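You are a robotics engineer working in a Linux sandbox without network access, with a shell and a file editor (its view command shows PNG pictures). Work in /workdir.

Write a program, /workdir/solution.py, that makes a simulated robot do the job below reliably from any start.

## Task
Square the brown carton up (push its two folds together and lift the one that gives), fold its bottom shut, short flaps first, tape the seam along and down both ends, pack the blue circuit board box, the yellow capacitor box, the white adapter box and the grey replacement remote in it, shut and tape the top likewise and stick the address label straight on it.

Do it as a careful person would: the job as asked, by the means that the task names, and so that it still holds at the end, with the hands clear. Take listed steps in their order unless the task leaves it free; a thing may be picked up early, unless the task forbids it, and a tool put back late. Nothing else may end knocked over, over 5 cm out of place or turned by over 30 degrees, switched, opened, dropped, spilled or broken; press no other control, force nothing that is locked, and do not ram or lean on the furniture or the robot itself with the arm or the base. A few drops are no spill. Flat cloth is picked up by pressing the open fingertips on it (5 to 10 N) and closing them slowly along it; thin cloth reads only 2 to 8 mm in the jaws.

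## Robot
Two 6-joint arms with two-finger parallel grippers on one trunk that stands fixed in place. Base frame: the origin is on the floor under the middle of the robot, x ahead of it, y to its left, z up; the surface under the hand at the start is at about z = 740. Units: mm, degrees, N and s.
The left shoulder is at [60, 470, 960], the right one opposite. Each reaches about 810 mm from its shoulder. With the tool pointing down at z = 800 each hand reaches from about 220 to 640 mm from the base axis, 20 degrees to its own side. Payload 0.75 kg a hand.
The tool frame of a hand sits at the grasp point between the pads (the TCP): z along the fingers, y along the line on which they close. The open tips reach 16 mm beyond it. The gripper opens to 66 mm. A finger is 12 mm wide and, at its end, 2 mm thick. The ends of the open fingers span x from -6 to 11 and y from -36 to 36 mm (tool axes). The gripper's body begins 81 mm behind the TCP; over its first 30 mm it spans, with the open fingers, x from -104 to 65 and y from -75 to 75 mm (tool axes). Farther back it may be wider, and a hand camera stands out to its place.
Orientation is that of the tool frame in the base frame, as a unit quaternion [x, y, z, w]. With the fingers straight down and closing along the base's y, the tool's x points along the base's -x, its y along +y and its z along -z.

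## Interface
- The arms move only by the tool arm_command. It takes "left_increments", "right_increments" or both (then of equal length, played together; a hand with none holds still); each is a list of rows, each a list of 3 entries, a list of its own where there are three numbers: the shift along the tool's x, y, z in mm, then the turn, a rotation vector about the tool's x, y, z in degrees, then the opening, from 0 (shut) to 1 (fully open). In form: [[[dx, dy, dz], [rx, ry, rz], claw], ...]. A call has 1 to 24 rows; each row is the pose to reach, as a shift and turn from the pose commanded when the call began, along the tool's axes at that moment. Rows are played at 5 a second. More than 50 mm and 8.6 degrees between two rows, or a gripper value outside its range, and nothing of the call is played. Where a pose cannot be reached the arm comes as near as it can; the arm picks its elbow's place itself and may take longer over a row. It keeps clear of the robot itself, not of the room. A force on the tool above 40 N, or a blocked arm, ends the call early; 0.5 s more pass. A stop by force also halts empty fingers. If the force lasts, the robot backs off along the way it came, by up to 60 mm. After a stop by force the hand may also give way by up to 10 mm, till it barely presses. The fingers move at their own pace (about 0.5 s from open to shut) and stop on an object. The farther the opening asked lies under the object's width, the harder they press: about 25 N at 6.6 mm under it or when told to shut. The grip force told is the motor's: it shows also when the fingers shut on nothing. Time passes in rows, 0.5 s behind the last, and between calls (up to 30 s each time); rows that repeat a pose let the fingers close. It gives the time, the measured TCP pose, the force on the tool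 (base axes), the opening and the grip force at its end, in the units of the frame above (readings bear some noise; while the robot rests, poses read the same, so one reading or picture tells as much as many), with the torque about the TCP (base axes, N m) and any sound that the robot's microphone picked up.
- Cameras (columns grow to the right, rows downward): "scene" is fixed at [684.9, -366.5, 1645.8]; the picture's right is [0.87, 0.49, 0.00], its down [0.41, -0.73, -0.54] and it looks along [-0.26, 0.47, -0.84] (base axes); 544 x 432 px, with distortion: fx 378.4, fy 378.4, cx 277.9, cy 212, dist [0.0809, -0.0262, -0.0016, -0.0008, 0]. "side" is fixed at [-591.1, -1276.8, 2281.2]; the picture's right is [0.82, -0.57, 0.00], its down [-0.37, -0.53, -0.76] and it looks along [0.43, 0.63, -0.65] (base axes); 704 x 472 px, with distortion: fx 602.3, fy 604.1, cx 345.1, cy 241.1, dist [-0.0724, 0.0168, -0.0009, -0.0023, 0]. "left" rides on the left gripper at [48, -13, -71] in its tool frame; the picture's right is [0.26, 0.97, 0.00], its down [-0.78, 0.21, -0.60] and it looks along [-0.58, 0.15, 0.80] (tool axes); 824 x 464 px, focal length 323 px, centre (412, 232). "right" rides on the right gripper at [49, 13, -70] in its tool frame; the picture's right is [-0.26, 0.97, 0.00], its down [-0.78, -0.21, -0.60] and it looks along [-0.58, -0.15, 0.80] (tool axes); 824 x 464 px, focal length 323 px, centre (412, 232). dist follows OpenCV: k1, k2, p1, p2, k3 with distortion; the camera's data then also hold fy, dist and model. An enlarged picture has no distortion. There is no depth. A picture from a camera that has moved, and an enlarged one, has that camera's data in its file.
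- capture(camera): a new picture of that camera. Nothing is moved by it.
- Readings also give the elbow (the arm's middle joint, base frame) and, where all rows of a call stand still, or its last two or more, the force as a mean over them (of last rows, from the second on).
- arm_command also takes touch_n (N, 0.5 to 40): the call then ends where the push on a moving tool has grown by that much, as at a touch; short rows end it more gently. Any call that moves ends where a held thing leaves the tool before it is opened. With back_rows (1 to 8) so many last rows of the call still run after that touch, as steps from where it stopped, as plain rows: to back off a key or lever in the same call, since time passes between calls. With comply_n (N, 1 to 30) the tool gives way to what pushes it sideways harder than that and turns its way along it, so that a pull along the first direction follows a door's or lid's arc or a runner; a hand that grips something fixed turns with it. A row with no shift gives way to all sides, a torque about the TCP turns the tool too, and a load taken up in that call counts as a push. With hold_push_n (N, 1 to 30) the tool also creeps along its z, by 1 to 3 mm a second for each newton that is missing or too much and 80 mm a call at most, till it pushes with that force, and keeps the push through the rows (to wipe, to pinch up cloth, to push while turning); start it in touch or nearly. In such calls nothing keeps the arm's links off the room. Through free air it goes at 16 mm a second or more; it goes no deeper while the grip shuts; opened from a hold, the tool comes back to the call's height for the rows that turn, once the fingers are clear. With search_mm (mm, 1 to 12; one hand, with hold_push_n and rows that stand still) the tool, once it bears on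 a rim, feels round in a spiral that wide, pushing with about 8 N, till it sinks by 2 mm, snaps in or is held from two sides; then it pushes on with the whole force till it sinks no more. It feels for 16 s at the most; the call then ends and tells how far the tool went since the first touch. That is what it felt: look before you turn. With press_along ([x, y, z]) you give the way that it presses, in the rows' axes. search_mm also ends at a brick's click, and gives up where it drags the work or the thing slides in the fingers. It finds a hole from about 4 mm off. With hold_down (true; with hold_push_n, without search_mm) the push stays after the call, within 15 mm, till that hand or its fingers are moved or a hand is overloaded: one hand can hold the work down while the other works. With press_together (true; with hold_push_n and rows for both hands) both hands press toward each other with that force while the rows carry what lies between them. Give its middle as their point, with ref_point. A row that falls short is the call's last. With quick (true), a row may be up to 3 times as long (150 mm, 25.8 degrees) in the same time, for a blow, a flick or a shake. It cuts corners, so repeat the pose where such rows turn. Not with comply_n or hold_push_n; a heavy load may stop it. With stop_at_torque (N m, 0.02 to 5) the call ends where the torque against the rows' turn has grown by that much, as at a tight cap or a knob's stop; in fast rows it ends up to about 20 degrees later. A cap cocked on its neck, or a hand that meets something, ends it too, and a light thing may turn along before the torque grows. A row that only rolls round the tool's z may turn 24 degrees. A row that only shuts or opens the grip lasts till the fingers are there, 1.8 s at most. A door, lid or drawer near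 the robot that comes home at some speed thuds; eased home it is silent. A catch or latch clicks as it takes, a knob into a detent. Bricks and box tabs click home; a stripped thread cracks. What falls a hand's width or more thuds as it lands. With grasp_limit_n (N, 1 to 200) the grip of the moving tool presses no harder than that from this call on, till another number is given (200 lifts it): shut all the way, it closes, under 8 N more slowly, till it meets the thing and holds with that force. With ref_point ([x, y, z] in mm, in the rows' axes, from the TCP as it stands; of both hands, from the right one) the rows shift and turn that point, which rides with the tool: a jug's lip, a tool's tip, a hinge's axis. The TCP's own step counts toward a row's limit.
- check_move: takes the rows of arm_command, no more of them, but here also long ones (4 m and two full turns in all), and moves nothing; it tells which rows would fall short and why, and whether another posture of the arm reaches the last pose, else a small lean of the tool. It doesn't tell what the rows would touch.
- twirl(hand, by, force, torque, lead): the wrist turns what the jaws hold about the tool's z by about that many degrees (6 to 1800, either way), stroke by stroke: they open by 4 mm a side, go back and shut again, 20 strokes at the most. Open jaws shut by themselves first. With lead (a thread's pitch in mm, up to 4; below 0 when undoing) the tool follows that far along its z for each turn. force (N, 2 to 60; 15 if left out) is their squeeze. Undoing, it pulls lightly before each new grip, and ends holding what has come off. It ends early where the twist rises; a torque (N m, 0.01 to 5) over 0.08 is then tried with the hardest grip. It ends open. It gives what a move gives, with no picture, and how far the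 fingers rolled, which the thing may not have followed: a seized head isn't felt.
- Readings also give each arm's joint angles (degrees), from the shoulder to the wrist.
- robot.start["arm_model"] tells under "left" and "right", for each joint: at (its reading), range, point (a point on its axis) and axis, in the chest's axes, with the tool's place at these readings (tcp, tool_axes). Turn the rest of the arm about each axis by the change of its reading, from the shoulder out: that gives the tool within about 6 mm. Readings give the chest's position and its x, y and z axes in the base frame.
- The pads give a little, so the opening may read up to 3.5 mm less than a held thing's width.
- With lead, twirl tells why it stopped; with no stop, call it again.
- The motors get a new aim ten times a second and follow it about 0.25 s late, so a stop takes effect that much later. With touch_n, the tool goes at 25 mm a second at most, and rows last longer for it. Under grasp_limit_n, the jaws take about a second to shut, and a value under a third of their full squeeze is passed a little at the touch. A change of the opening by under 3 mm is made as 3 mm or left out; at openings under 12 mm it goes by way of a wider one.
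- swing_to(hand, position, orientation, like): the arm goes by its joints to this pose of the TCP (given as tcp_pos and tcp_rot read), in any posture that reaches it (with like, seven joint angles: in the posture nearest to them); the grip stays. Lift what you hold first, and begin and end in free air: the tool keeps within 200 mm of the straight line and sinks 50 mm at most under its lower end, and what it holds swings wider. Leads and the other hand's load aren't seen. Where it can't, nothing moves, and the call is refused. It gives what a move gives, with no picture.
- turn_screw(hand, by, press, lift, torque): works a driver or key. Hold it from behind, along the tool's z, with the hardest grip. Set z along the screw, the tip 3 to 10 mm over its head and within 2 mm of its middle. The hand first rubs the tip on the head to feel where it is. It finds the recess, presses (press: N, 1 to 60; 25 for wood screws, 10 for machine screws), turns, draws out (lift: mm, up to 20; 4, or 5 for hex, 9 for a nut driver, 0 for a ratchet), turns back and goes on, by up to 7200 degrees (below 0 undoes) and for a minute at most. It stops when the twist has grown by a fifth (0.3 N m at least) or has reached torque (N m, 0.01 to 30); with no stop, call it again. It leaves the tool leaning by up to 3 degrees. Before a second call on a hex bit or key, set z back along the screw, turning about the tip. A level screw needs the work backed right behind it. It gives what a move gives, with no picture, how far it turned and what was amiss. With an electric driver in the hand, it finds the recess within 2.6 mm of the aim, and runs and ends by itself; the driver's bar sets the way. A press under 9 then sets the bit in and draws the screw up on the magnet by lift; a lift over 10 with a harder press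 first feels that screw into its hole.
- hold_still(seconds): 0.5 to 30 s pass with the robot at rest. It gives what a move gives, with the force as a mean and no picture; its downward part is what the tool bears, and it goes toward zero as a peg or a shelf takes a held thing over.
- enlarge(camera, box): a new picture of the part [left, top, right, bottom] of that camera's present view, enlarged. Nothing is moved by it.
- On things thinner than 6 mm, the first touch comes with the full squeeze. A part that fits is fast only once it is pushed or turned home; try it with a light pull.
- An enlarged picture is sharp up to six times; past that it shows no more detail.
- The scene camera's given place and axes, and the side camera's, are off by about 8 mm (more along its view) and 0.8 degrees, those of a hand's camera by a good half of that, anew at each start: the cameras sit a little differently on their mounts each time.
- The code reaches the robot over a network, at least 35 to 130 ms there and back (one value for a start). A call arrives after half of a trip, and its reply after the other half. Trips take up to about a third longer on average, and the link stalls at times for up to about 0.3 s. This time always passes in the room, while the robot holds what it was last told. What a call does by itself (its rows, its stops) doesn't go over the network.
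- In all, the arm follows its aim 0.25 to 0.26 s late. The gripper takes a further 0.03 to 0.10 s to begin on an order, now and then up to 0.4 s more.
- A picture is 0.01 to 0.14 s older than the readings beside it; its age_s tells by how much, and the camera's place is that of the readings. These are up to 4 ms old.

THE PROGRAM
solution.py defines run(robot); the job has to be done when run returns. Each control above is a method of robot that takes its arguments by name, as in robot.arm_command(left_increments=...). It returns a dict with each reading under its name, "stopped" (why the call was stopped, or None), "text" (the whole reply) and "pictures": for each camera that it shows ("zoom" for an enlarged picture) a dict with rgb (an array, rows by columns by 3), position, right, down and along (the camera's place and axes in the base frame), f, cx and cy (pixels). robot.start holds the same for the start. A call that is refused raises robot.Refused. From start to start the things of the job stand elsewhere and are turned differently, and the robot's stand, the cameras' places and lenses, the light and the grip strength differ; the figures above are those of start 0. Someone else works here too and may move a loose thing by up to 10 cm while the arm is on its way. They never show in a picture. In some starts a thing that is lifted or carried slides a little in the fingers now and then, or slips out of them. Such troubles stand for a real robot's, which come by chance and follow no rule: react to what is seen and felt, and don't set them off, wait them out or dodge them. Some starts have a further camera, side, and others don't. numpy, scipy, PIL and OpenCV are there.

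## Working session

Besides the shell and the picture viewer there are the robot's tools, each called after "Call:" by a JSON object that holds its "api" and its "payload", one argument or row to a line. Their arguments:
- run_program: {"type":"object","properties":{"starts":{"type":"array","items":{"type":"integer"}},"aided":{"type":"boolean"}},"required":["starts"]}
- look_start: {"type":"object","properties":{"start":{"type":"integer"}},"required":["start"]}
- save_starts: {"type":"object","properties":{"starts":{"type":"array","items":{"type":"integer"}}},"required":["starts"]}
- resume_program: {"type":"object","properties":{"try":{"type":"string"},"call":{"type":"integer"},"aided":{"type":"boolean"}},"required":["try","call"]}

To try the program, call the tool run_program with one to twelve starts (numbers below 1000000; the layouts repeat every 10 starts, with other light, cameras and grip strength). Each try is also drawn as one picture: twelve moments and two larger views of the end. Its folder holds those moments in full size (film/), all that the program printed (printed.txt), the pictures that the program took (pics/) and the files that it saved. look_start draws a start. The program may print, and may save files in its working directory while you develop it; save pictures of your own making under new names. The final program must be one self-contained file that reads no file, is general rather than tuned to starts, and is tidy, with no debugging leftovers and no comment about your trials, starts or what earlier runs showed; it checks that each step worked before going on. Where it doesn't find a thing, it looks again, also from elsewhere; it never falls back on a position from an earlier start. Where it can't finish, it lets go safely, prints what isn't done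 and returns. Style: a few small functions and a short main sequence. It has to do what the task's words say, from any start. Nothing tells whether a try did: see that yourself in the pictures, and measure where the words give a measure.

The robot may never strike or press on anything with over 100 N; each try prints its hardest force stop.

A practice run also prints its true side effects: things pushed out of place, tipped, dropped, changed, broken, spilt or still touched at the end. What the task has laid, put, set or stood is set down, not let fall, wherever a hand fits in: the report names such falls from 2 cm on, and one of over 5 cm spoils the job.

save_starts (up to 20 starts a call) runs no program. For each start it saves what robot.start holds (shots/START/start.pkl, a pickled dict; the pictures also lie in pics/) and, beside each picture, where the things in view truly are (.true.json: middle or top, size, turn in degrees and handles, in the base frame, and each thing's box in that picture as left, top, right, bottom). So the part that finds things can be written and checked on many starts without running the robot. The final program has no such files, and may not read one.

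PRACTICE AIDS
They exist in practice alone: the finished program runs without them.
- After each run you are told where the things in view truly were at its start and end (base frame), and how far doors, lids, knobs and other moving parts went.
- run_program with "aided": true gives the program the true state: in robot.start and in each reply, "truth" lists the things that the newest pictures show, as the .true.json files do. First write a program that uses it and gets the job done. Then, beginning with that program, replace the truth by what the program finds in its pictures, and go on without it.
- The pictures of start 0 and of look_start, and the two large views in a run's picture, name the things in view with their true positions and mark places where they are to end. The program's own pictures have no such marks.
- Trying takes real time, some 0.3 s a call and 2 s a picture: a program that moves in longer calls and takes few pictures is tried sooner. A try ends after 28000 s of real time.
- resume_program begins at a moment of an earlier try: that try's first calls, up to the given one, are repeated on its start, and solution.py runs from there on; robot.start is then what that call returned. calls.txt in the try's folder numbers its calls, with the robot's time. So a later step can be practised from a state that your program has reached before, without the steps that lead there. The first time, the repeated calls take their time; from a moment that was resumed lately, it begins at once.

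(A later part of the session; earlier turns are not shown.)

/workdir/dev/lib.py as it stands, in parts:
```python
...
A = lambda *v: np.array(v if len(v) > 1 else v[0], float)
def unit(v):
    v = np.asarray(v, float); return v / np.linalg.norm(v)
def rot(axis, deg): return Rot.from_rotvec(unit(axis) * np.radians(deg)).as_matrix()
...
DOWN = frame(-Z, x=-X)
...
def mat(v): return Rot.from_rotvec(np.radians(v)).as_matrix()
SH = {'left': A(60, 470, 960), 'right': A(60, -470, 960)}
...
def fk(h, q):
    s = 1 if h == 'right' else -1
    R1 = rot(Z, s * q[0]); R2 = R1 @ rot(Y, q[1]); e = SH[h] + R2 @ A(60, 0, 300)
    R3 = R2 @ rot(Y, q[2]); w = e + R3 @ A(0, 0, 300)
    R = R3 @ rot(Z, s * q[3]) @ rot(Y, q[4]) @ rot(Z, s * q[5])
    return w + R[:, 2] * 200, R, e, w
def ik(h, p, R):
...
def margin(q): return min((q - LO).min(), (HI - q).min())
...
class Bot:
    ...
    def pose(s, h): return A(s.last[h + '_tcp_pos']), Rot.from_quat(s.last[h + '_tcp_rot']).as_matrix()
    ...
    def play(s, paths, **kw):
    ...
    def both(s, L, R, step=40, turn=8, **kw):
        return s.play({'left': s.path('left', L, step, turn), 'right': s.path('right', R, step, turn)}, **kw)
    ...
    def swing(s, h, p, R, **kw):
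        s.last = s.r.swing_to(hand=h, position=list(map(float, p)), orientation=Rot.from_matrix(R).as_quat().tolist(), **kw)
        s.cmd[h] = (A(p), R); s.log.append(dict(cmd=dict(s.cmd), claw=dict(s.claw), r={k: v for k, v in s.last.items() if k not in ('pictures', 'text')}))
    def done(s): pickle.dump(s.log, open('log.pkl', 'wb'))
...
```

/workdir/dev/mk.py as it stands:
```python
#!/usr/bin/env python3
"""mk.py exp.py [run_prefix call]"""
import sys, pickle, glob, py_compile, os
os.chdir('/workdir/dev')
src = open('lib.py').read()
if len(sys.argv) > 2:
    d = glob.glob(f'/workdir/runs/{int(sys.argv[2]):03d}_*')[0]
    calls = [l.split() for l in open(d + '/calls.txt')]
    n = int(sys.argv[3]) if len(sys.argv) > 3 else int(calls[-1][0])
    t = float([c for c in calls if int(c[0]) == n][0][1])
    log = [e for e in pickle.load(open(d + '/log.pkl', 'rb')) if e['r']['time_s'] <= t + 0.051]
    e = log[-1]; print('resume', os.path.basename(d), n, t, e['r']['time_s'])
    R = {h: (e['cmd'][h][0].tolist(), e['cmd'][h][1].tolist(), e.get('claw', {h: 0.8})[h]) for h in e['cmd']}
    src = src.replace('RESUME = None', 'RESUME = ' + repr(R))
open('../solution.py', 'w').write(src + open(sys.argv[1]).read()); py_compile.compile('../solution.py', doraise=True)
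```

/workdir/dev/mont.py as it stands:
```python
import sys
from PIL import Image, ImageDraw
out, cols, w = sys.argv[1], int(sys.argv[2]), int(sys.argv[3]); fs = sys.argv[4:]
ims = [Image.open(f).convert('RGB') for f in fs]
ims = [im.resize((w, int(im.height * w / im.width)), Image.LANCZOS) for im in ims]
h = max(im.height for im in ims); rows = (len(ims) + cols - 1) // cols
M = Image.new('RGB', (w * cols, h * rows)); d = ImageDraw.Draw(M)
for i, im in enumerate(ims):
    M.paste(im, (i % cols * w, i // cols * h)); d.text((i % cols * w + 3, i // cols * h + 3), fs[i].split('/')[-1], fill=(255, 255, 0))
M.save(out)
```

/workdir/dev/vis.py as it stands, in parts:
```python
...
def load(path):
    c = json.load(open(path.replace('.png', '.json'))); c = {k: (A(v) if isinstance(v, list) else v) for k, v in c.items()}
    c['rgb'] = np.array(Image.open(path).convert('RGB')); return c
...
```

```bash
cd /workdir; cat dev/ana1.py; ls runs/*/log.pkl; cat runs/012_start3/calls.txt | tail -5; cat runs/012_start3/printed.txt | tail -12; head -c 1500 runs/009_start3/printed.txt
```

```text
exec(open('/workdir/dev/lib.py').read())
np.set_printoptions(precision=2)
for run,sel in [('007_start8',[3,4,5,6,8,9,10]),('005_start9',[-1]),('006_start9',[0])]:
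  log=pickle.load(open(f'/workdir/runs/{run}/log.pkl','rb'))
  for h in SH:
    for k in sel:
        e=log[k];r=e['r']; q=A(r[h+'_joint angles'])[[0,1,3,4,5,6]]
        qc=min(ik(h,*e['cmd'][h]),key=lambda s:np.abs(s-q).max()); J=jac(h,q)
        print(run[:3],h[0],k,'E',q-qc,'JF',J[:3].T@r[h+'_force'],'T',r[h+'_ft_torque'])
runs/004_start9/log.pkl
runs/005_start9/log.pkl
runs/006_start9/log.pkl
runs/007_start8/log.pkl
runs/008_start3/log.pkl
runs/008_start8/log.pkl
runs/009_start3/log.pkl
runs/010_start3/log.pkl
runs/011_start3/log.pkl
runs/012_start3/log.pkl
runs/013_start3/log.pkl
runs/014_start3/log.pkl
53 53.4 s capture
54 64.1 s hold_still
55 64.1 s capture
56 74.8 s hold_still
57 74.8 s capture
rel l p=[416.1 347.7 760.3] e=[11.7 13.3  6.2] F=[0.2 2.1 0.1] w=53.1 | r p=[450.3  81.2 887.2] e=[ 4.8 -2.4 -4.6] F=[12.7 10.4  2.4] w=52.8
rel C[442, 228, 742] y-81 t0 bbf=0 bw=97 fbf=0 lbf=0 ltf=0 lw=83 rbf=0 rtf=0 rw=83
rel l p=[415.8 346.7 760.2] e=[11.4 12.3  6.1] F=[ 0.2  0.9 -0.5] w=53.1 | r p=[454.   50.  879.8] e=[ 4.8 -3.8 -9. ] F=[11.3  8.3  0.2] w=52.8
rel C[442, 228, 742] y-81 t0 bbf=0 bw=110 fbf=0 lbf=0 ltf=0 lw=70 rbf=0 rtf=0 rw=70
rel l p=[415.6 346.3 760.2] e=[11.2 11.9  6.1] F=[ 0.5  0.2 -0.6] w=53.1 | r p=[453.4  21.4 868.2] e=[  0.6  -2.6 -14.6] F=[11.7  9.5 -2.8] w=53.1
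rel C[440, 227, 742] y-82 t0 bbf=0 bw=124 fbf=1 lbf=0 ltf=0 lw=56 rbf=0 rtf=0 rw=56
rel l p=[415.4 346.4 760.1] e=[11. 12.  6.] F=[0.2 0.9 0.6] w=53.1 | r p=[456.5  -8.1 861.3] e=[  0.   -2.3 -12.5] F=[ 9.4  7.6 -2.1] w=53.1
rel C[440, 228, 742] y-82 t0 bbf=0 bw=142 fbf=1 lbf=0 ltf=0 lw=38 rbf=0 rtf=0 rw=38
rel l p=[415.3 346.3 760.1] e=[10.9 11.9  6. ] F=[-0.5 -0.5  0.1] w=53.1 | r p=[460.  -37.1 849.8] e=[ -0.1  -1.6 -12. ] F=[ 9.7  7.1 -3.8] w=53.1
rel C[440, 228, 742] y-82 t0 bw=142 fbf=1 lbf=0 ltf=0 lw=38 rbf=0 rtf=0 rw=38
wait C[440, 228, 742] y-82 t0 bw=142 fbf=1 lbf=0 ltf=0 lw=38 rbf=0 rtf=0 rw=38
wait C[440, 228, 742] y-82 t0 bw=142 fbf=1 ftf=0 lbf=0 ltf=0 lw=38 rbf=0 rw=38
sw t=3.9 left p=[399.7 331.  919.3] err=[-0.3  1.  -0.7] rerr=[0.2 0.5 0.2] F=[0.8 0.8 2.9] w=66.0 g=0.1 q=[ 22.2   7.6 108.2   0.   64.7 -67.7]
sw t=3.9 right p=[397.6 -50.5 894.7] err=[-2.4 -0.5 -5.3] rerr=[-0.7  0.7  0. ] F=[-4.5 -4.1 -0.1] w=66.0 g=0.0 q=[ 51.2  42.3  56.9   0.   81.9 -38.8]
c C[421, 206, 742] y-83 t0 bbf=0 btf=0 bw=178 fbf=0 lbf=0 ltf=0 lw=2 rw=2
dn l p=[406.4 333.  757.8] e=[ 4.1 -0.9  4.1] F=[ 3.5 -0.6 11.7] w=52.8 | r p=[452.5 -66.3 753.4] e=[1.2 0.6 5.1] F=[ 3.8  3.9 16.1] w=52.2
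STOP stopped in row 14 (right hand): the force on the tool passed its limit at 40 N (the readings are from after the stop); the commanded pose is now the measured one
push l p=[403.9 321.7 757.9] e=[0. 0. 0.] F=[0.4 1.6 6.7] w=53.4 | r p=[451.4 -63.5 753.7] e=[0. 0. 0.] F=[6.2 6.7 4.6] w=52.5
lift l p=[405.7 327.4 757.9] e=[1.8 5.7 0. ] F=[-1.4  9.5  9.8] w=53.4 | r p=[447.8 -56.  781.1] e=[ 23.  -38.6 -30. ] F=[  1.1 -21.4  -3.2] w=52.8
T15_0 C[421, 212, 750] y-85 t5 bbf=0 bw=178 fbf=0 lbf=0 ltf=0 lw=2 rbf=-0 rtf=-0 rw=2
c C[419, 215, 742] y-84 t0 bbf=0 bw=178 fbf=0 lbf=0 ltf=0 lw=2 rbf=0 rw=2
dn l p=[407.7 341.1 759.8] e=[ 5.2 -2.   6. ] F=[ 1.9 -0.8  3. ] w=53.1 | r p=[448.4 -56.6 760.8] e=[ 3.7  3.7 12.1] F=[2.4 2.7 2.8] w=53.1
push l p=[405.3 331.1 759.1] e=[-0.  17.4 -1.5] F=[-7.9 22.5  6.2] w=53.1 | r p=[448.2 -52.8 760.3] e=[ 26.7 -36.1  -5.9] F=[ -6.5 -34.7   2.4] w=52.8
lift l p=[405.9 330.9 759.2] e=[ 0.6 17.2 -1.4] F=[-7.  22.5  5.5] w=53.1 | r p=[441.  -50.4 782
```

View /workdir/runs/014_start3/film.png

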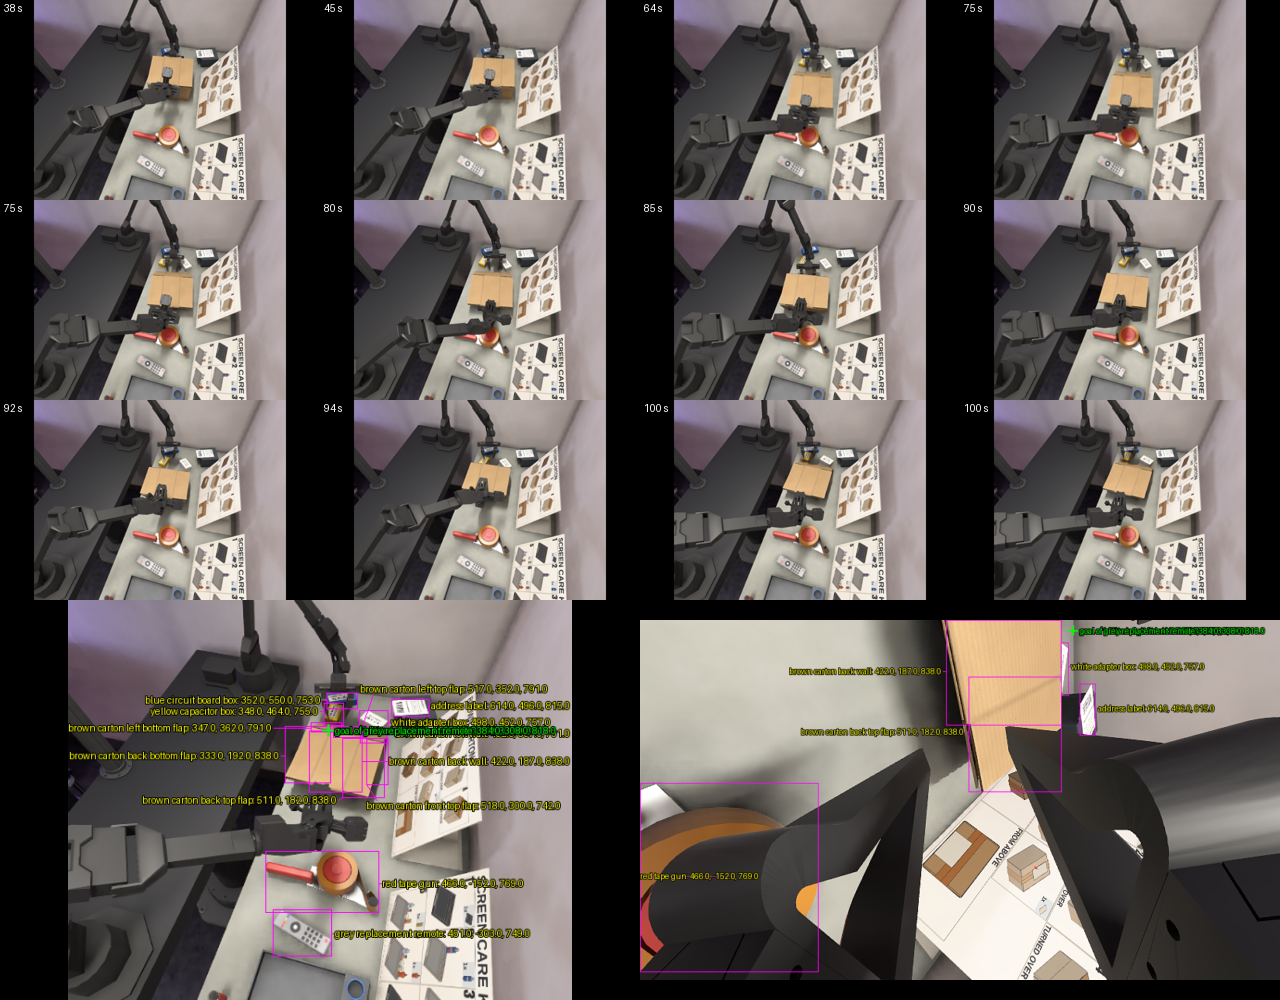

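```bash
cd /workdir; cat > dev/ana2.py <<'E'
exec(open('/workdir/dev/lib.py').read())
np.set_printoptions(precision=3)
log=pickle.load(open('/workdir/runs/008_start8/log.pkl','rb'))
print(len(log))
for h in SH:
    D=[]
    prev=None
    for e in log:
        r=e['r']; q=A(r[h+'_joint angles'])[[0,1,3,4,5,6]]
        near=lambda p,R:min(ik(h,p,R),key=lambda s:np.abs(s-q).max())
        qc=near(*e['cmd'][h])
        P=e['paths'][h]
        qb=near(*P[-2][:2]) if len(P)>1 else prev
        if prev is not None:
            p,R,el,w=fk(h,q); rad=unit((p-SH[h])*[1,1,0]); rad=unit((w-SH[h])*[1,1,0])
            D.append((q-qc,qc-qb,qc-prev,(el-SH[h])@rad,(w-el)@rad,(p-w)@rad,q, len(P)))
        prev=qc
    E=A([d[0] for d in D]);V=A([d[1] for d in D]);T=A([d[2] for d in D]);G=A([d[3:6] for d in D])/300
    for j in range(6):
        m=(np.abs(T[:,j])>2)&(np.sign(T[:,j])==np.sign(V[:,j]))
        s=np.sign(V[m,j])
        for name,M in (('a',np.c_[s,s*0+1]),('b',np.c_[s,s*0+1,G[m],G[m]*s[:,None]])):
            co=np.linalg.lstsq(M,E[m,j],rcond=None)[0]
            print(h,j,name,m.sum(),co,'res',np.std(E[m,j]-M@co).round(3))
E
python3 dev/ana2.py
```

```text
78
left 0 a 23 [-0.217  0.092] res 0.161
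left 0 b 23 [ 0.19  -0.382 -0.34   0.612 -0.387  0.319 -0.504  0.205] res 0.144
left 1 a 25 [-0.964  0.708] res 0.28
left 1 b 25 [-2.507 -0.074  0.92   0.651 -0.318 -0.252  1.651  0.051] res 0.096
left 2 a 22 [-0.608 -0.109] res 0.215
left 2 b 22 [-1.153  0.034 -0.054 -0.082 -0.488 -0.022  0.547  0.29 ] res 0.186
left 3 a 27 [-0.393 -0.37 ] res 0.364
left 3 b 27 [ 0.849  1.313  0.267 -1.692 -0.657  0.296 -1.227 -0.606] res 0.323
left 4 a 32 [-0.371  0.161] res 0.189
left 4 b 32 [ 0.319 -0.287 -0.078  0.502  0.108 -0.291 -0.694  0.102] res 0.16
left 5 a 36 [-0.267  0.107] res 0.275
left 5 b 36 [-0.606 -1.822 -0.186  2.029  0.363 -0.062  0.336  0.068] res 0.245
right 0 a 23 [-0.316 -0.573] res 0.373
right 0 b 23 [-1.461  2.722  1.275 -3.309 -0.353  0.317  1.441 -0.483] res 0.238
right 1 a 23 [-0.861 -0.303] res 0.328
right 1 b 23 [ 0.95   0.748  0.205 -1.021  0.456 -0.878 -1.759  0.152] res 0.208
right 2 a 24 [-0.481  0.24 ] res 0.172
right 2 b 24 [-0.272  1.02  -0.615 -0.649  0.039  0.671 -0.559  0.648] res 0.083
right 3 a 26 [-0.32  1.05] res 0.557
right 3 b 26 [-2.367  3.398 -1.583 -2.437 -0.058  0.019  2.127 -0.05 ] res 0.281
right 4 a 25 [-0.443 -0.016] res 0.385
right 4 b 25 [-0.601  1.382 -0.182 -1.619  0.814 -0.148  0.339 -0.625] res 0.346
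right 5 a 27 [-0.392 -0.85 ] res 0.611
right 5 b 27 [-0.709 -4.011  1.314  3.492 -0.334  0.452  0.394 -0.517] res 0.379
```

```bash
cd /workdir/dev; cat > e4.py <<'E'
def run(robot):
    b = Bot(robot); rng = np.random.default_rng(int(b.pose('left')[0][0]))
    b.swing('left', A(400, 330, 960), DOWN); b.swing('right', A(400, -200, 960), DOWN)
    def pick(h):
        sg = 1 if h == 'left' else -1
        while True:
            p = A(rng.uniform(280, 520), sg * rng.uniform(130, 440), rng.uniform(920, 1080))
            R = mat(A(rng.uniform(-45, 45), rng.uniform(-55, 15), 0)) @ rot(Z, rng.uniform(-90, 90)) @ DOWN
            path = b.path(h, [(p, R)], 40, 8)
            if all(ik(h, P, Q) and margin(ik(h, P, Q)[0]) > 12 and ik(h, P, Q)[0][4] > 20 and ik(h, P, Q)[0][2] > 35 for P, Q, c in path): return p, R
    for i in range(16):
        b.both([pick('left')], [pick('right')])
        q = {h: ik(h, *b.cmd[h])[0] for h in SH}
        for k in range(2):
            d = rng.choice([-1, 1], 6) * 2.0 if k == 0 else -d
            for n, amp in ((2, 1.0),):
                b.play({h: [(*fk(h, q[h] + d * amp * (2 * (j + 1) / 3 - 1) * (1 if k else 0.5) + d * (0 if k else 0.5))[:2], 1) for j in range(3)] for h in SH})
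    b.done()
E
./mk.py e4.py
```

```text
(no output)
```

Call:
{"api": "run_program", "payload": {
  "starts": [1,2,5],
  "aided": true
}}

```text
start 1: the program ran to its end; ended at 84 s after 50 calls; force stops 0; side effects: none; picture: runs/015_start1/film.png
truly, at the start (base frame, mm): brown carton middle [434.0, 219.0, 742.0], turned -74.0 degrees; blue circuit board box middle [374.0, 432.0, 753.0], turned -88.0 degrees; brown carton inside top [391.0, 206.0, 818.0], turned -74.0 degrees; yellow capacitor box middle [481.0, 403.0, 755.0], turned 22.0 degrees; white adapter box middle [512.0, 499.0, 757.0], turned 14.0 degrees; grey replacement remote middle [482.0, -283.0, 749.0], turned -173.0 degrees; address label middle [688.0, 493.0, 815.0], turned -123.0 degrees; brown carton back bottom flap middle [391.0, 50.0, 751.0], turned to 0.0 degrees (shut 90.0, open 0.0); brown carton right bottom flap middle [405.0, 17.0, 744.0], turned to -0.0 degrees (shut 90.0, open 0.0); brown carton back wall middle [477.0, 75.0, 751.0], turned to 178.0 degrees (shut 90.0, open 0.0); brown carton front bottom flap middle [349.0, 194.0, 742.0], turned to 0.0 degrees (shut 90.0, open 0.0); brown carton right wall middle [487.0, 41.0, 744.0], turned to 2.0 degrees (shut 90.0, open 0.0); brown carton left bottom flap middle [343.0, 228.0, 748.0], turned to 0.0 degrees (shut 90.0, open 0.0); brown carton left wall middle [424.0, 253.0, 748.0], turned to 2.0 degrees (shut 90.0, open 0.0); red tape gun middle [497.0, -148.0, 769.0], turned 11.0 degrees; brown carton back top flap middle [562.0, 100.0, 751.0], turned to 0.0 degrees (shut 90.0, open 0.0)
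truly, at the end (base frame, mm): brown carton middle [434.0, 219.0, 742.0], turned -74.0 degrees; blue circuit board box middle [374.0, 432.0, 753.0], turned -88.0 degrees; brown carton inside top [391.0, 206.0, 818.0], turned -74.0 degrees; yellow capacitor box middle [481.0, 403.0, 755.0], turned 22.0 degrees; white adapter box middle [512.0, 499.0, 757.0], turned 14.0 degrees; grey replacement remote middle [482.0, -283.0, 749.0], turned -173.0 degrees; address label middle [688.0, 493.0, 815.0], turned -123.0 degrees; brown carton left wall middle [424.0, 253.0, 748.0], turned to 2.0 degrees (shut 90.0, open 0.0); brown carton left top flap middle [506.0, 277.0, 748.0], turned to 0.0 degrees (shut 90.0, open 0.0); brown carton left bottom flap middle [343.0, 228.0, 748.0], turned to 0.0 degrees (shut 90.0, open 0.0); brown carton front top flap middle [519.0, 244.0, 742.0], turned to 0.0 degrees (shut 90.0, open 0.0); brown carton front bottom flap middle [349.0, 194.0, 742.0], turned to 0.0 degrees (shut 90.0, open 0.0); brown carton back wall middle [477.0, 75.0, 751.0], turned to 178.0 degrees (shut 90.0, open 0.0); brown carton back top flap middle [562.0, 100.0, 751.0], turned to 0.0 degrees (shut 90.0, open 0.0); brown carton back bottom flap middle [391.0, 50.0, 751.0], turned to 0.0 degrees (shut 90.0, open 0.0); brown carton right wall middle [487.0, 41.0, 744.0], turned to 2.0 degrees (shut 90.0, open 0.0)
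truly, parts that move: brown carton back bottom flap turns from 90 (shut) to 0 (open) degrees: 0 at the start, 0 to 0 on the way, 0 at the end; brown carton right bottom flap turns from 90 (shut) to 0 (open) degrees: -0 at the start, -0 to -0 on the way, -0 at the end; brown carton back wall turns from 90 (shut) to 0 (open) degrees: 178 at the start, 178 to 178 on the way, 178 at the end; brown carton front bottom flap turns from 90 (shut) to 0 (open) degrees: 0 at the start, 0 to 0 on the way, 0 at the end; brown carton right wall turns from 90 (shut) to 0 (open) degrees: 2 at the start, 2 to 2 on the way, 2 at the end; brown carton left bottom flap turns from 90 (shut) to 0 (open) degrees: 0 at the start, 0 to 0 on the way, 0 at the end; brown carton left wall turns from 90 (shut) to 0 (open) degrees: 2 at the start, 2 to 2 on the way, 2 at the end; brown carton back top flap turns from 90 (shut) to 0 (open) degrees: 0 at the start, 0 to 0 on the way, 0 at the end

start 2: the program ran to its end; ended at 86 s after 50 calls; force stops 0; side effects: none; picture: runs/015_start2/film.png
truly, at the start (base frame, mm): blue circuit board box middle [407.0, 483.0, 753.0], turned -96.0 degrees; brown carton inside top [460.0, 241.0, 818.0], turned -111.0 degrees; yellow capacitor box middle [521.0, 541.0, 755.0], turned 51.0 degrees; white adapter box middle [526.0, 425.0, 757.0], turned -94.0 degrees; grey replacement remote middle [469.0, -316.0, 749.0], turned 173.0 degrees; address label middle [679.0, 530.0, 815.0], turned -93.0 degrees; brown carton right bottom flap middle [357.0, 82.0, 744.0], turned to -0.0 degrees (shut 90.0, open 0.0); brown carton back bottom flap middle [366.0, 116.0, 751.0], turned to 0.0 degrees (shut 90.0, open 0.0); brown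 carton right wall middle [436.0, 52.0, 744.0], turned to 2.0 degrees (shut 90.0, open 0.0); brown carton back wall middle [449.0, 85.0, 751.0], turned to 178.0 degrees (shut 90.0, open 0.0); brown carton back top flap middle [532.0, 53.0, 751.0], turned to 0.0 degrees (shut 90.0, open 0.0); brown carton front bottom flap middle [419.0, 256.0, 742.0], turned to 0.0 degrees (shut 90.0, open 0.0); red tape gun middle [502.0, -151.0, 769.0], turned 0.0 degrees; brown carton left bottom flap middle [435.0, 288.0, 748.0], turned to 0.0 degrees (shut 90.0, open 0.0); brown carton left wall middle [514.0, 258.0, 748.0], turned to 2.0 degrees (shut 90.0, open 0.0); brown carton front top flap middle [585.0, 193.0, 742.0], turned to 0.0 degrees (shut 90.0, open 0.0)
truly, at the end (base frame, mm): blue circuit board box middle [407.0, 483.0, 753.0], turned -96.0 degrees; brown carton inside top [460.0, 241.0, 818.0], turned -111.0 degrees; yellow capacitor box middle [521.0, 541.0, 755.0], turned 51.0 degrees; white adapter box middle [526.0, 425.0, 757.0], turned -94.0 degrees; grey replacement remote middle [469.0, -316.0, 749.0], turned 173.0 degrees; address label middle [679.0, 530.0, 815.0], turned -93.0 degrees; brown carton left bottom flap middle [435.0, 288.0, 748.0], turned to 0.0 degrees (shut 90.0, open 0.0); brown carton front bottom flap middle [419.0, 256.0, 742.0], turned to 0.0 degrees (shut 90.0, open 0.0); brown carton left wall middle [514.0, 258.0, 748.0], turned to 2.0 degrees (shut 90.0, open 0.0); brown carton back bottom flap middle [366.0, 116.0, 751.0], turned to 0.0 degrees (shut 90.0, open 0.0); brown carton back wall middle [449.0, 85.0, 751.0], turned to 178.0 degrees (shut 90.0, open 0.0); brown carton left top flap middle [594.0, 228.0, 748.0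], turned to 0.0 degrees (shut 90.0, open 0.0); brown carton front top flap middle [585.0, 193.0, 742.0], turned to 0.0 degrees (shut 90.0, open 0.0); red screen brush middle [368.0, -478.0, 785.0], turned -90.0 degrees; brown carton right wall middle [436.0, 52.0, 744.0], turned to 2.0 degrees (shut 90.0, open 0.0); red tape gun middle [502.0, -151.0, 769.0], turned 0.0 degrees
truly, parts that move: brown carton right bottom flap turns from 90 (shut) to 0 (open) degrees: -0 at the start, -0 to -0 on the way, -0 at the end; brown carton back bottom flap turns from 90 (shut) to 0 (open) degrees: 0 at the start, 0 to 0 on the way, 0 at the end; brown carton right wall turns from 90 (shut) to 0 (open) degrees: 2 at the start, 2 to 2 on the way, 2 at the end; brown carton back wall turns from 90 (shut) to 0 (open) degrees: 178 at the start, 178 to 178 on the way, 178 at the end; brown carton back top flap turns from 90 (shut) to 0 (open) degrees: 0 at the start, 0 to 0 on the way, 0 at the end; brown carton front bottom flap turns from 90 (shut) to 0 (open) degrees: 0 at the start, 0 to 0 on the way, 0 at the end; brown carton left bottom flap turns from 90 (shut) to 0 (open) degrees: 0 at the start, 0 to 0 on the way, 0 at the end; brown carton left wall turns from 90 (shut) to 0 (open) degrees: 2 at the start, 2 to 2 on the way, 2 at the end

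start 5: the program ran to its end; ended at 95 s after 50 calls; force stops 0; side effects: none; picture: runs/015_start5/film.png
truly, at the start (base frame, mm): brown carton middle [492.0, 212.0, 742.0], turned -87.0 degrees; blue circuit board box middle [491.0, 545.0, 753.0], turned 180.0 degrees; brown carton inside top [447.0, 209.0, 818.0], turned -87.0 degrees; yellow capacitor box middle [353.0, 436.0, 755.0], turned 43.0 degrees; white adapter box middle [509.0, 401.0, 757.0], turned -34.0 degrees; grey replacement remote middle [486.0, -249.0, 749.0], turned -179.0 degrees; address label middle [653.0, 466.0, 815.0], turned -111.0 degrees; brown carton back bottom flap middle [411.0, 57.0, 751.0], turned to 0.0 degrees (shut 90.0, open 0.0); brown carton front bottom flap middle [403.0, 207.0, 742.0], turned to 0.0 degrees (shut 90.0, open 0.0); brown carton back wall middle [500.0, 62.0, 751.0], turned to 178.0 degrees (shut 90.0, open 0.0); brown carton left bottom flap middle [405.0, 242.0, 748.0], turned to 0.0 degrees (shut 90.0, open 0.0); red tape gun middle [462.0, -117.0, 769.0], turned 9.0 degrees; brown carton left wall middle [490.0, 247.0, 748.0], turned to 2.0 degrees (shut 90.0, open 0.0); brown carton back top flap middle [588.0, 67.0, 751.0], turned to 0.0 degrees (shut 90.0, open 0.0); brown carton right top flap middle [586.0, 31.0, 744.0], turned to -0.0 degrees (shut 90.0, open 0.0); brown carton left top flap middle [575.0, 251.0, 748.0], turned to 0.0 degrees (shut 90.0, open 0.0)
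truly, at the end (base frame, mm): brown carton middle [492.0, 212.0, 742.0], turned -87.0 degrees; blue circuit board box middle [491.0, 545.0, 753.0], turned 180.0 degrees; brown carton inside top [447.0, 209.0, 818.0], turned -87.0 degrees; yellow capacitor box middle [353.0, 436.0, 755.0], turned 43.0 degrees; white adapter box middle [509.0, 401.0, 757.0], turned -34.0 degrees; grey replacement remote middle [486.0, -249.0, 749.0], turned -179.0 degrees; address label middle [653.0, 466.0, 815.0], turned -111.0 degrees; brown carton left bottom flap middle [405.0, 242.0, 748.0], turned to 0.0 degrees (shut 90.0, open 0.0); brown carton front bottom flap middle [403.0, 207.0, 742.0], turned to 0.0 degrees (shut 90.0, open 0.0); brown carton left wall middle [490.0, 247.0, 748.0], turned to 2.0 degrees (shut 90.0, open 0.0); red tape gun middle [462.0, -117.0, 769.0], turned 9.0 degrees; brown carton right bottom flap middle [417.0, 23.0, 744.0], turned to -0.0 degrees (shut 90.0, open 0.0); brown carton back bottom flap middle [411.0, 57.0, 751.0], turned to 0.0 degrees (shut 90.0, open 0.0); brown carton left top flap middle [575.0, 251.0, 748.0], turned to 0.0 degrees (shut 90.0, open 0.0); brown carton front top flap middle [581.0, 216.0, 742.0], turned to 0.0 degrees (shut 90.0, open 0.0); brown carton back wall middle [500.0, 62.0, 751.0], turned to 178.0 degrees (shut 90.0, open 0.0)
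truly, parts that move: brown carton back bottom flap turns from 90 (shut) to 0 (open) degrees: 0 at the start, 0 to 0 on the way, 0 at the end; brown carton front bottom flap turns from 90 (shut) to 0 (open) degrees: 0 at the start, 0 to 0 on the way, 0 at the end; brown carton back wall turns from 90 (shut) to 0 (open) degrees: 178 at the start, 178 to 178 on the way, 178 at the end; brown carton left bottom flap turns from 90 (shut) to 0 (open) degrees: 0 at the start, 0 to 0 on the way, 0 at the end; brown carton left wall turns from 90 (shut) to 0 (open) degrees: 2 at the start, 2 to 2 on the way, 2 at the end; brown carton back top flap turns from 90 (shut) to 0 (open) degrees: 0 at the start, 0 to 0 on the way, 0 at the end; brown carton right top flap turns from 90 (shut) to 0 (open) degrees: -0 at the start, -0 to -0 on the way, -0 at the end; brown carton left top flap turns from 90 (shut) to 0 (open) degrees: 0 at the start, 0 to 0 on the way, 0 at the end
```

```bash
cd /workdir; cat > dev/ana2.py <<'E'
exec(open('/workdir/dev/lib.py').read())
np.set_printoptions(precision=2)
ALL={j:[] for j in range(6)}
for run in ('015_start1','015_start2','015_start5'):
  log=pickle.load(open(f'/workdir/runs/{run}/log.pkl','rb'))[2:]
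  for h in SH:
    D=[]
    for i,e in enumerate(log):
        if i%3==0: continue
        r=e['r']; q=A(r[h+'_joint angles'])[[0,1,3,4,5,6]]
        near=lambda p,R:min(ik(h,p,R),key=lambda s:np.abs(s-q).max())
        qc=near(*e['cmd'][h]); qb=near(*e['paths'][h][-2][:2])
        p,R,el,w=fk(h,q); rad=unit((w-SH[h])*[1,1,0])
        D.append((q-qc,np.sign(qc-qb),(el-SH[h])@rad,(w-el)@rad,(p-w)@rad,q))
    E=A([d[0] for d in D]);S=A([d[1] for d in D]);G=A([d[2:5] for d in D])/300
    o=[]
    for j in range(6):
        s=S[:,j]; M=np.c_[s,s*0+1]; co=np.linalg.lstsq(M,E[:,j],rcond=None)[0]; o.append(f"{co[0]:.2f} {co[1]:+.2f} ({np.std(E[:,j]-M@co):.2f})")
        ALL[j].append(np.c_[E[:,j],s,G])
    print(run[4:],h[0],' | '.join(o))
for j in (1,2,4):
    D=np.vstack(ALL[j]); s=D[:,1]; G=D[:,2:]
    M=np.c_[s,s*0+1,G,G*s[:,None]]; co=np.linalg.lstsq(M,D[:,0],rcond=None)[0]; print(j,co,np.std(D[:,0]-M@co).round(2))
E
python3 dev/ana2.py
```

```text
start1 l -0.13 +0.00 (0.10) | -0.98 +1.06 (0.33) | -0.53 +0.44 (0.24) | -0.20 +0.06 (0.16) | -0.28 -0.04 (0.25) | -0.17 -0.02 (0.22)
start1 r -0.20 +0.00 (0.12) | -0.97 +1.13 (0.25) | -0.55 +0.23 (0.17) | -0.21 +0.17 (0.24) | -0.29 +0.04 (0.17) | -0.30 -0.10 (0.25)
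start2 l -0.17 -0.00 (0.10) | -1.05 +1.11 (0.34) | -0.43 +0.36 (0.16) | -0.17 +0.06 (0.23) | -0.28 -0.00 (0.19) | -0.17 -0.10 (0.23)
start2 r -0.18 -0.02 (0.12) | -0.94 +1.14 (0.28) | -0.38 +0.19 (0.15) | -0.20 +0.17 (0.21) | -0.30 +0.04 (0.20) | -0.17 -0.12 (0.16)
start5 l -0.22 -0.01 (0.09) | -1.03 +1.16 (0.27) | -0.37 +0.26 (0.11) | -0.24 +0.08 (0.20) | -0.23 +0.01 (0.17) | -0.18 -0.08 (0.18)
start5 r -0.21 -0.01 (0.07) | -0.93 +1.13 (0.32) | -0.48 +0.21 (0.12) | -0.20 +0.07 (0.27) | -0.25 +0.10 (0.18) | -0.25 -0.09 (0.20)
1 [-0.6   0.15  0.98  0.7   0.38 -0.36 -0.29 -0.  ] 0.14
2 [-0.71  0.23  0.02  0.05 -0.07  0.06  0.24  0.05] 0.2
4 [-0.7  -0.45 -0.03  0.5   0.45 -0.02  0.48  0.  ] 0.17
```

```bash
cd /workdir; ls runs/*/ | grep -i -E "top|side|lift|_at" | head -30; grep -l "red tape gun" runs/*/solution.py; ls runs/008_start3
```

```text
side.png
12_side.png
00_top.png
01_top2.png
02_top2z.png
03_side.png
06_at.png
07_lift_scene.png
08_lift_right.png
09_lift2_right.png
runs/013_start3/solution.py
calls.txt
film
film.png
log.pkl
pics
printed.txt
solution.py
```

```bash
cd /workdir/runs/013_start3; python3 ../../dev/mont.py /tmp/m.png 2 700 00_top.png 01_top2.png 03_side.png 02_top2z.png 06_at.png 07_lift_scene.png; cat printed.txt
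```

```text
{'name': 'red tape gun', 'centre': [466.0, -152.0, 769.0], 'size': [307.0, 125.0, 58.0], 'yaw': 0.0, 'tilt': 0, 'foot_top_z': [740.0, 798.0], 'handles': [[373.0, -170.0, 769.0]]}
UNREACHABLE right [1, 2, 3] [ 502.1 -154.2  904.9]
UNREACHABLE right [0] [ 543.  -165.3  866.7]
at t=16.2 right p=[ 403.4 -169.4  759.5] err=[-74.1  -5.4  37. ] rerr=[-2.2  5.2 -0.1] F=[-6.9 -6.   3.2] w=66.0 g=0.1 q=[41.1 38.1 93.7  0.2 48.  40.8]
grip t=17.7 right p=[ 404.8 -168.9  759.9] err=[-72.7  -4.9  37.4] rerr=[-2.2  5.   0. ] F=[-4.9 -2.6  1.8] w=22.2 g=33.2 q=[41.1 38.2 93.4  0.2 48.  40.6]
lift t=20.3 right p=[ 405.3 -171.3  814.1] err=[-72.2  -7.3  11.6] rerr=[-3.9  7.2 -0. ] F=[-1.4 -0.1 -8.6] w=21.9 g=32.9 q=[40.8 33.3 89.9  0.2 59.4 40.4]
lift C[421, 206, 742] y-83 t0 bbf=0 btf=0 bw=178 rbf=-0 rtf=-0 rw=2
{'name': 'red tape gun', 'centre': [469.0, -154.0, 807.0], 'size': [307.0, 125.0, 58.0], 'yaw': -3.0, 'tilt': 15, 'foot_top_z': [738.0, 875.0], 'handles': [[377.0, -166.0, 830.0]]}
time_s: 26.4
left_tcp_pos: [329.6, 398.5, 1074.1]
left_tcp_rot: [0.0, 1.0, 0.001, -0.005]
left_force: [-0.3, -0.2, -0.4]
left_mean force: [-0.11, -0.03, -0.03]
left_ft_torque: [0.02, -0.02, 0.04]
left_width: 66.0
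left_gripper_force: 0.0
left_joint angles: [14.8, -14.7, 0.0, 103.1, 0.1, 92.3, 14.7]
left_elbow: [42.0, 475.0, 1264.8]
right_tcp_pos: [407.3, -170.4, 817.4]
right_tcp_rot: [-0.001, 1.0, -0.011, -0.015]
right_force: [0.4, 0.4, -8.6]
right_mean force: [-0.62, -0.07, -8.16]
right_ft_torque: [0.0, 0.16, -0.05]
right_width: 21.6
right_gripper_force: 32.7
right_joint angles: [40.7, 33.1, 0.0, 89.6, 0.2, 59.5, 40.4]
right_elbow: [222.0, -331.0, 1178.9]
chest position: [-0.2, 0.1, 959.8]
chest axes: [[1.0, 0.0, -0.0001], [0.0, 1.0, 0.0], [0.0001, 0.0, 1.0]]
lift2 C[421, 206, 742] y-83 t0 bbf=0 btf=0 bw=178 rbf=-0 rtf=-0 rw=2
{'name': 'red tape gun', 'centre': [471.0, -153.0, 808.0], 'size': [307.0, 125.0, 58.0], 'yaw': -3.0, 'tilt': 16, 'foot_top_z': [738.0, 879.0], 'handles': [[380.0, -165.0, 833.0]]}
```

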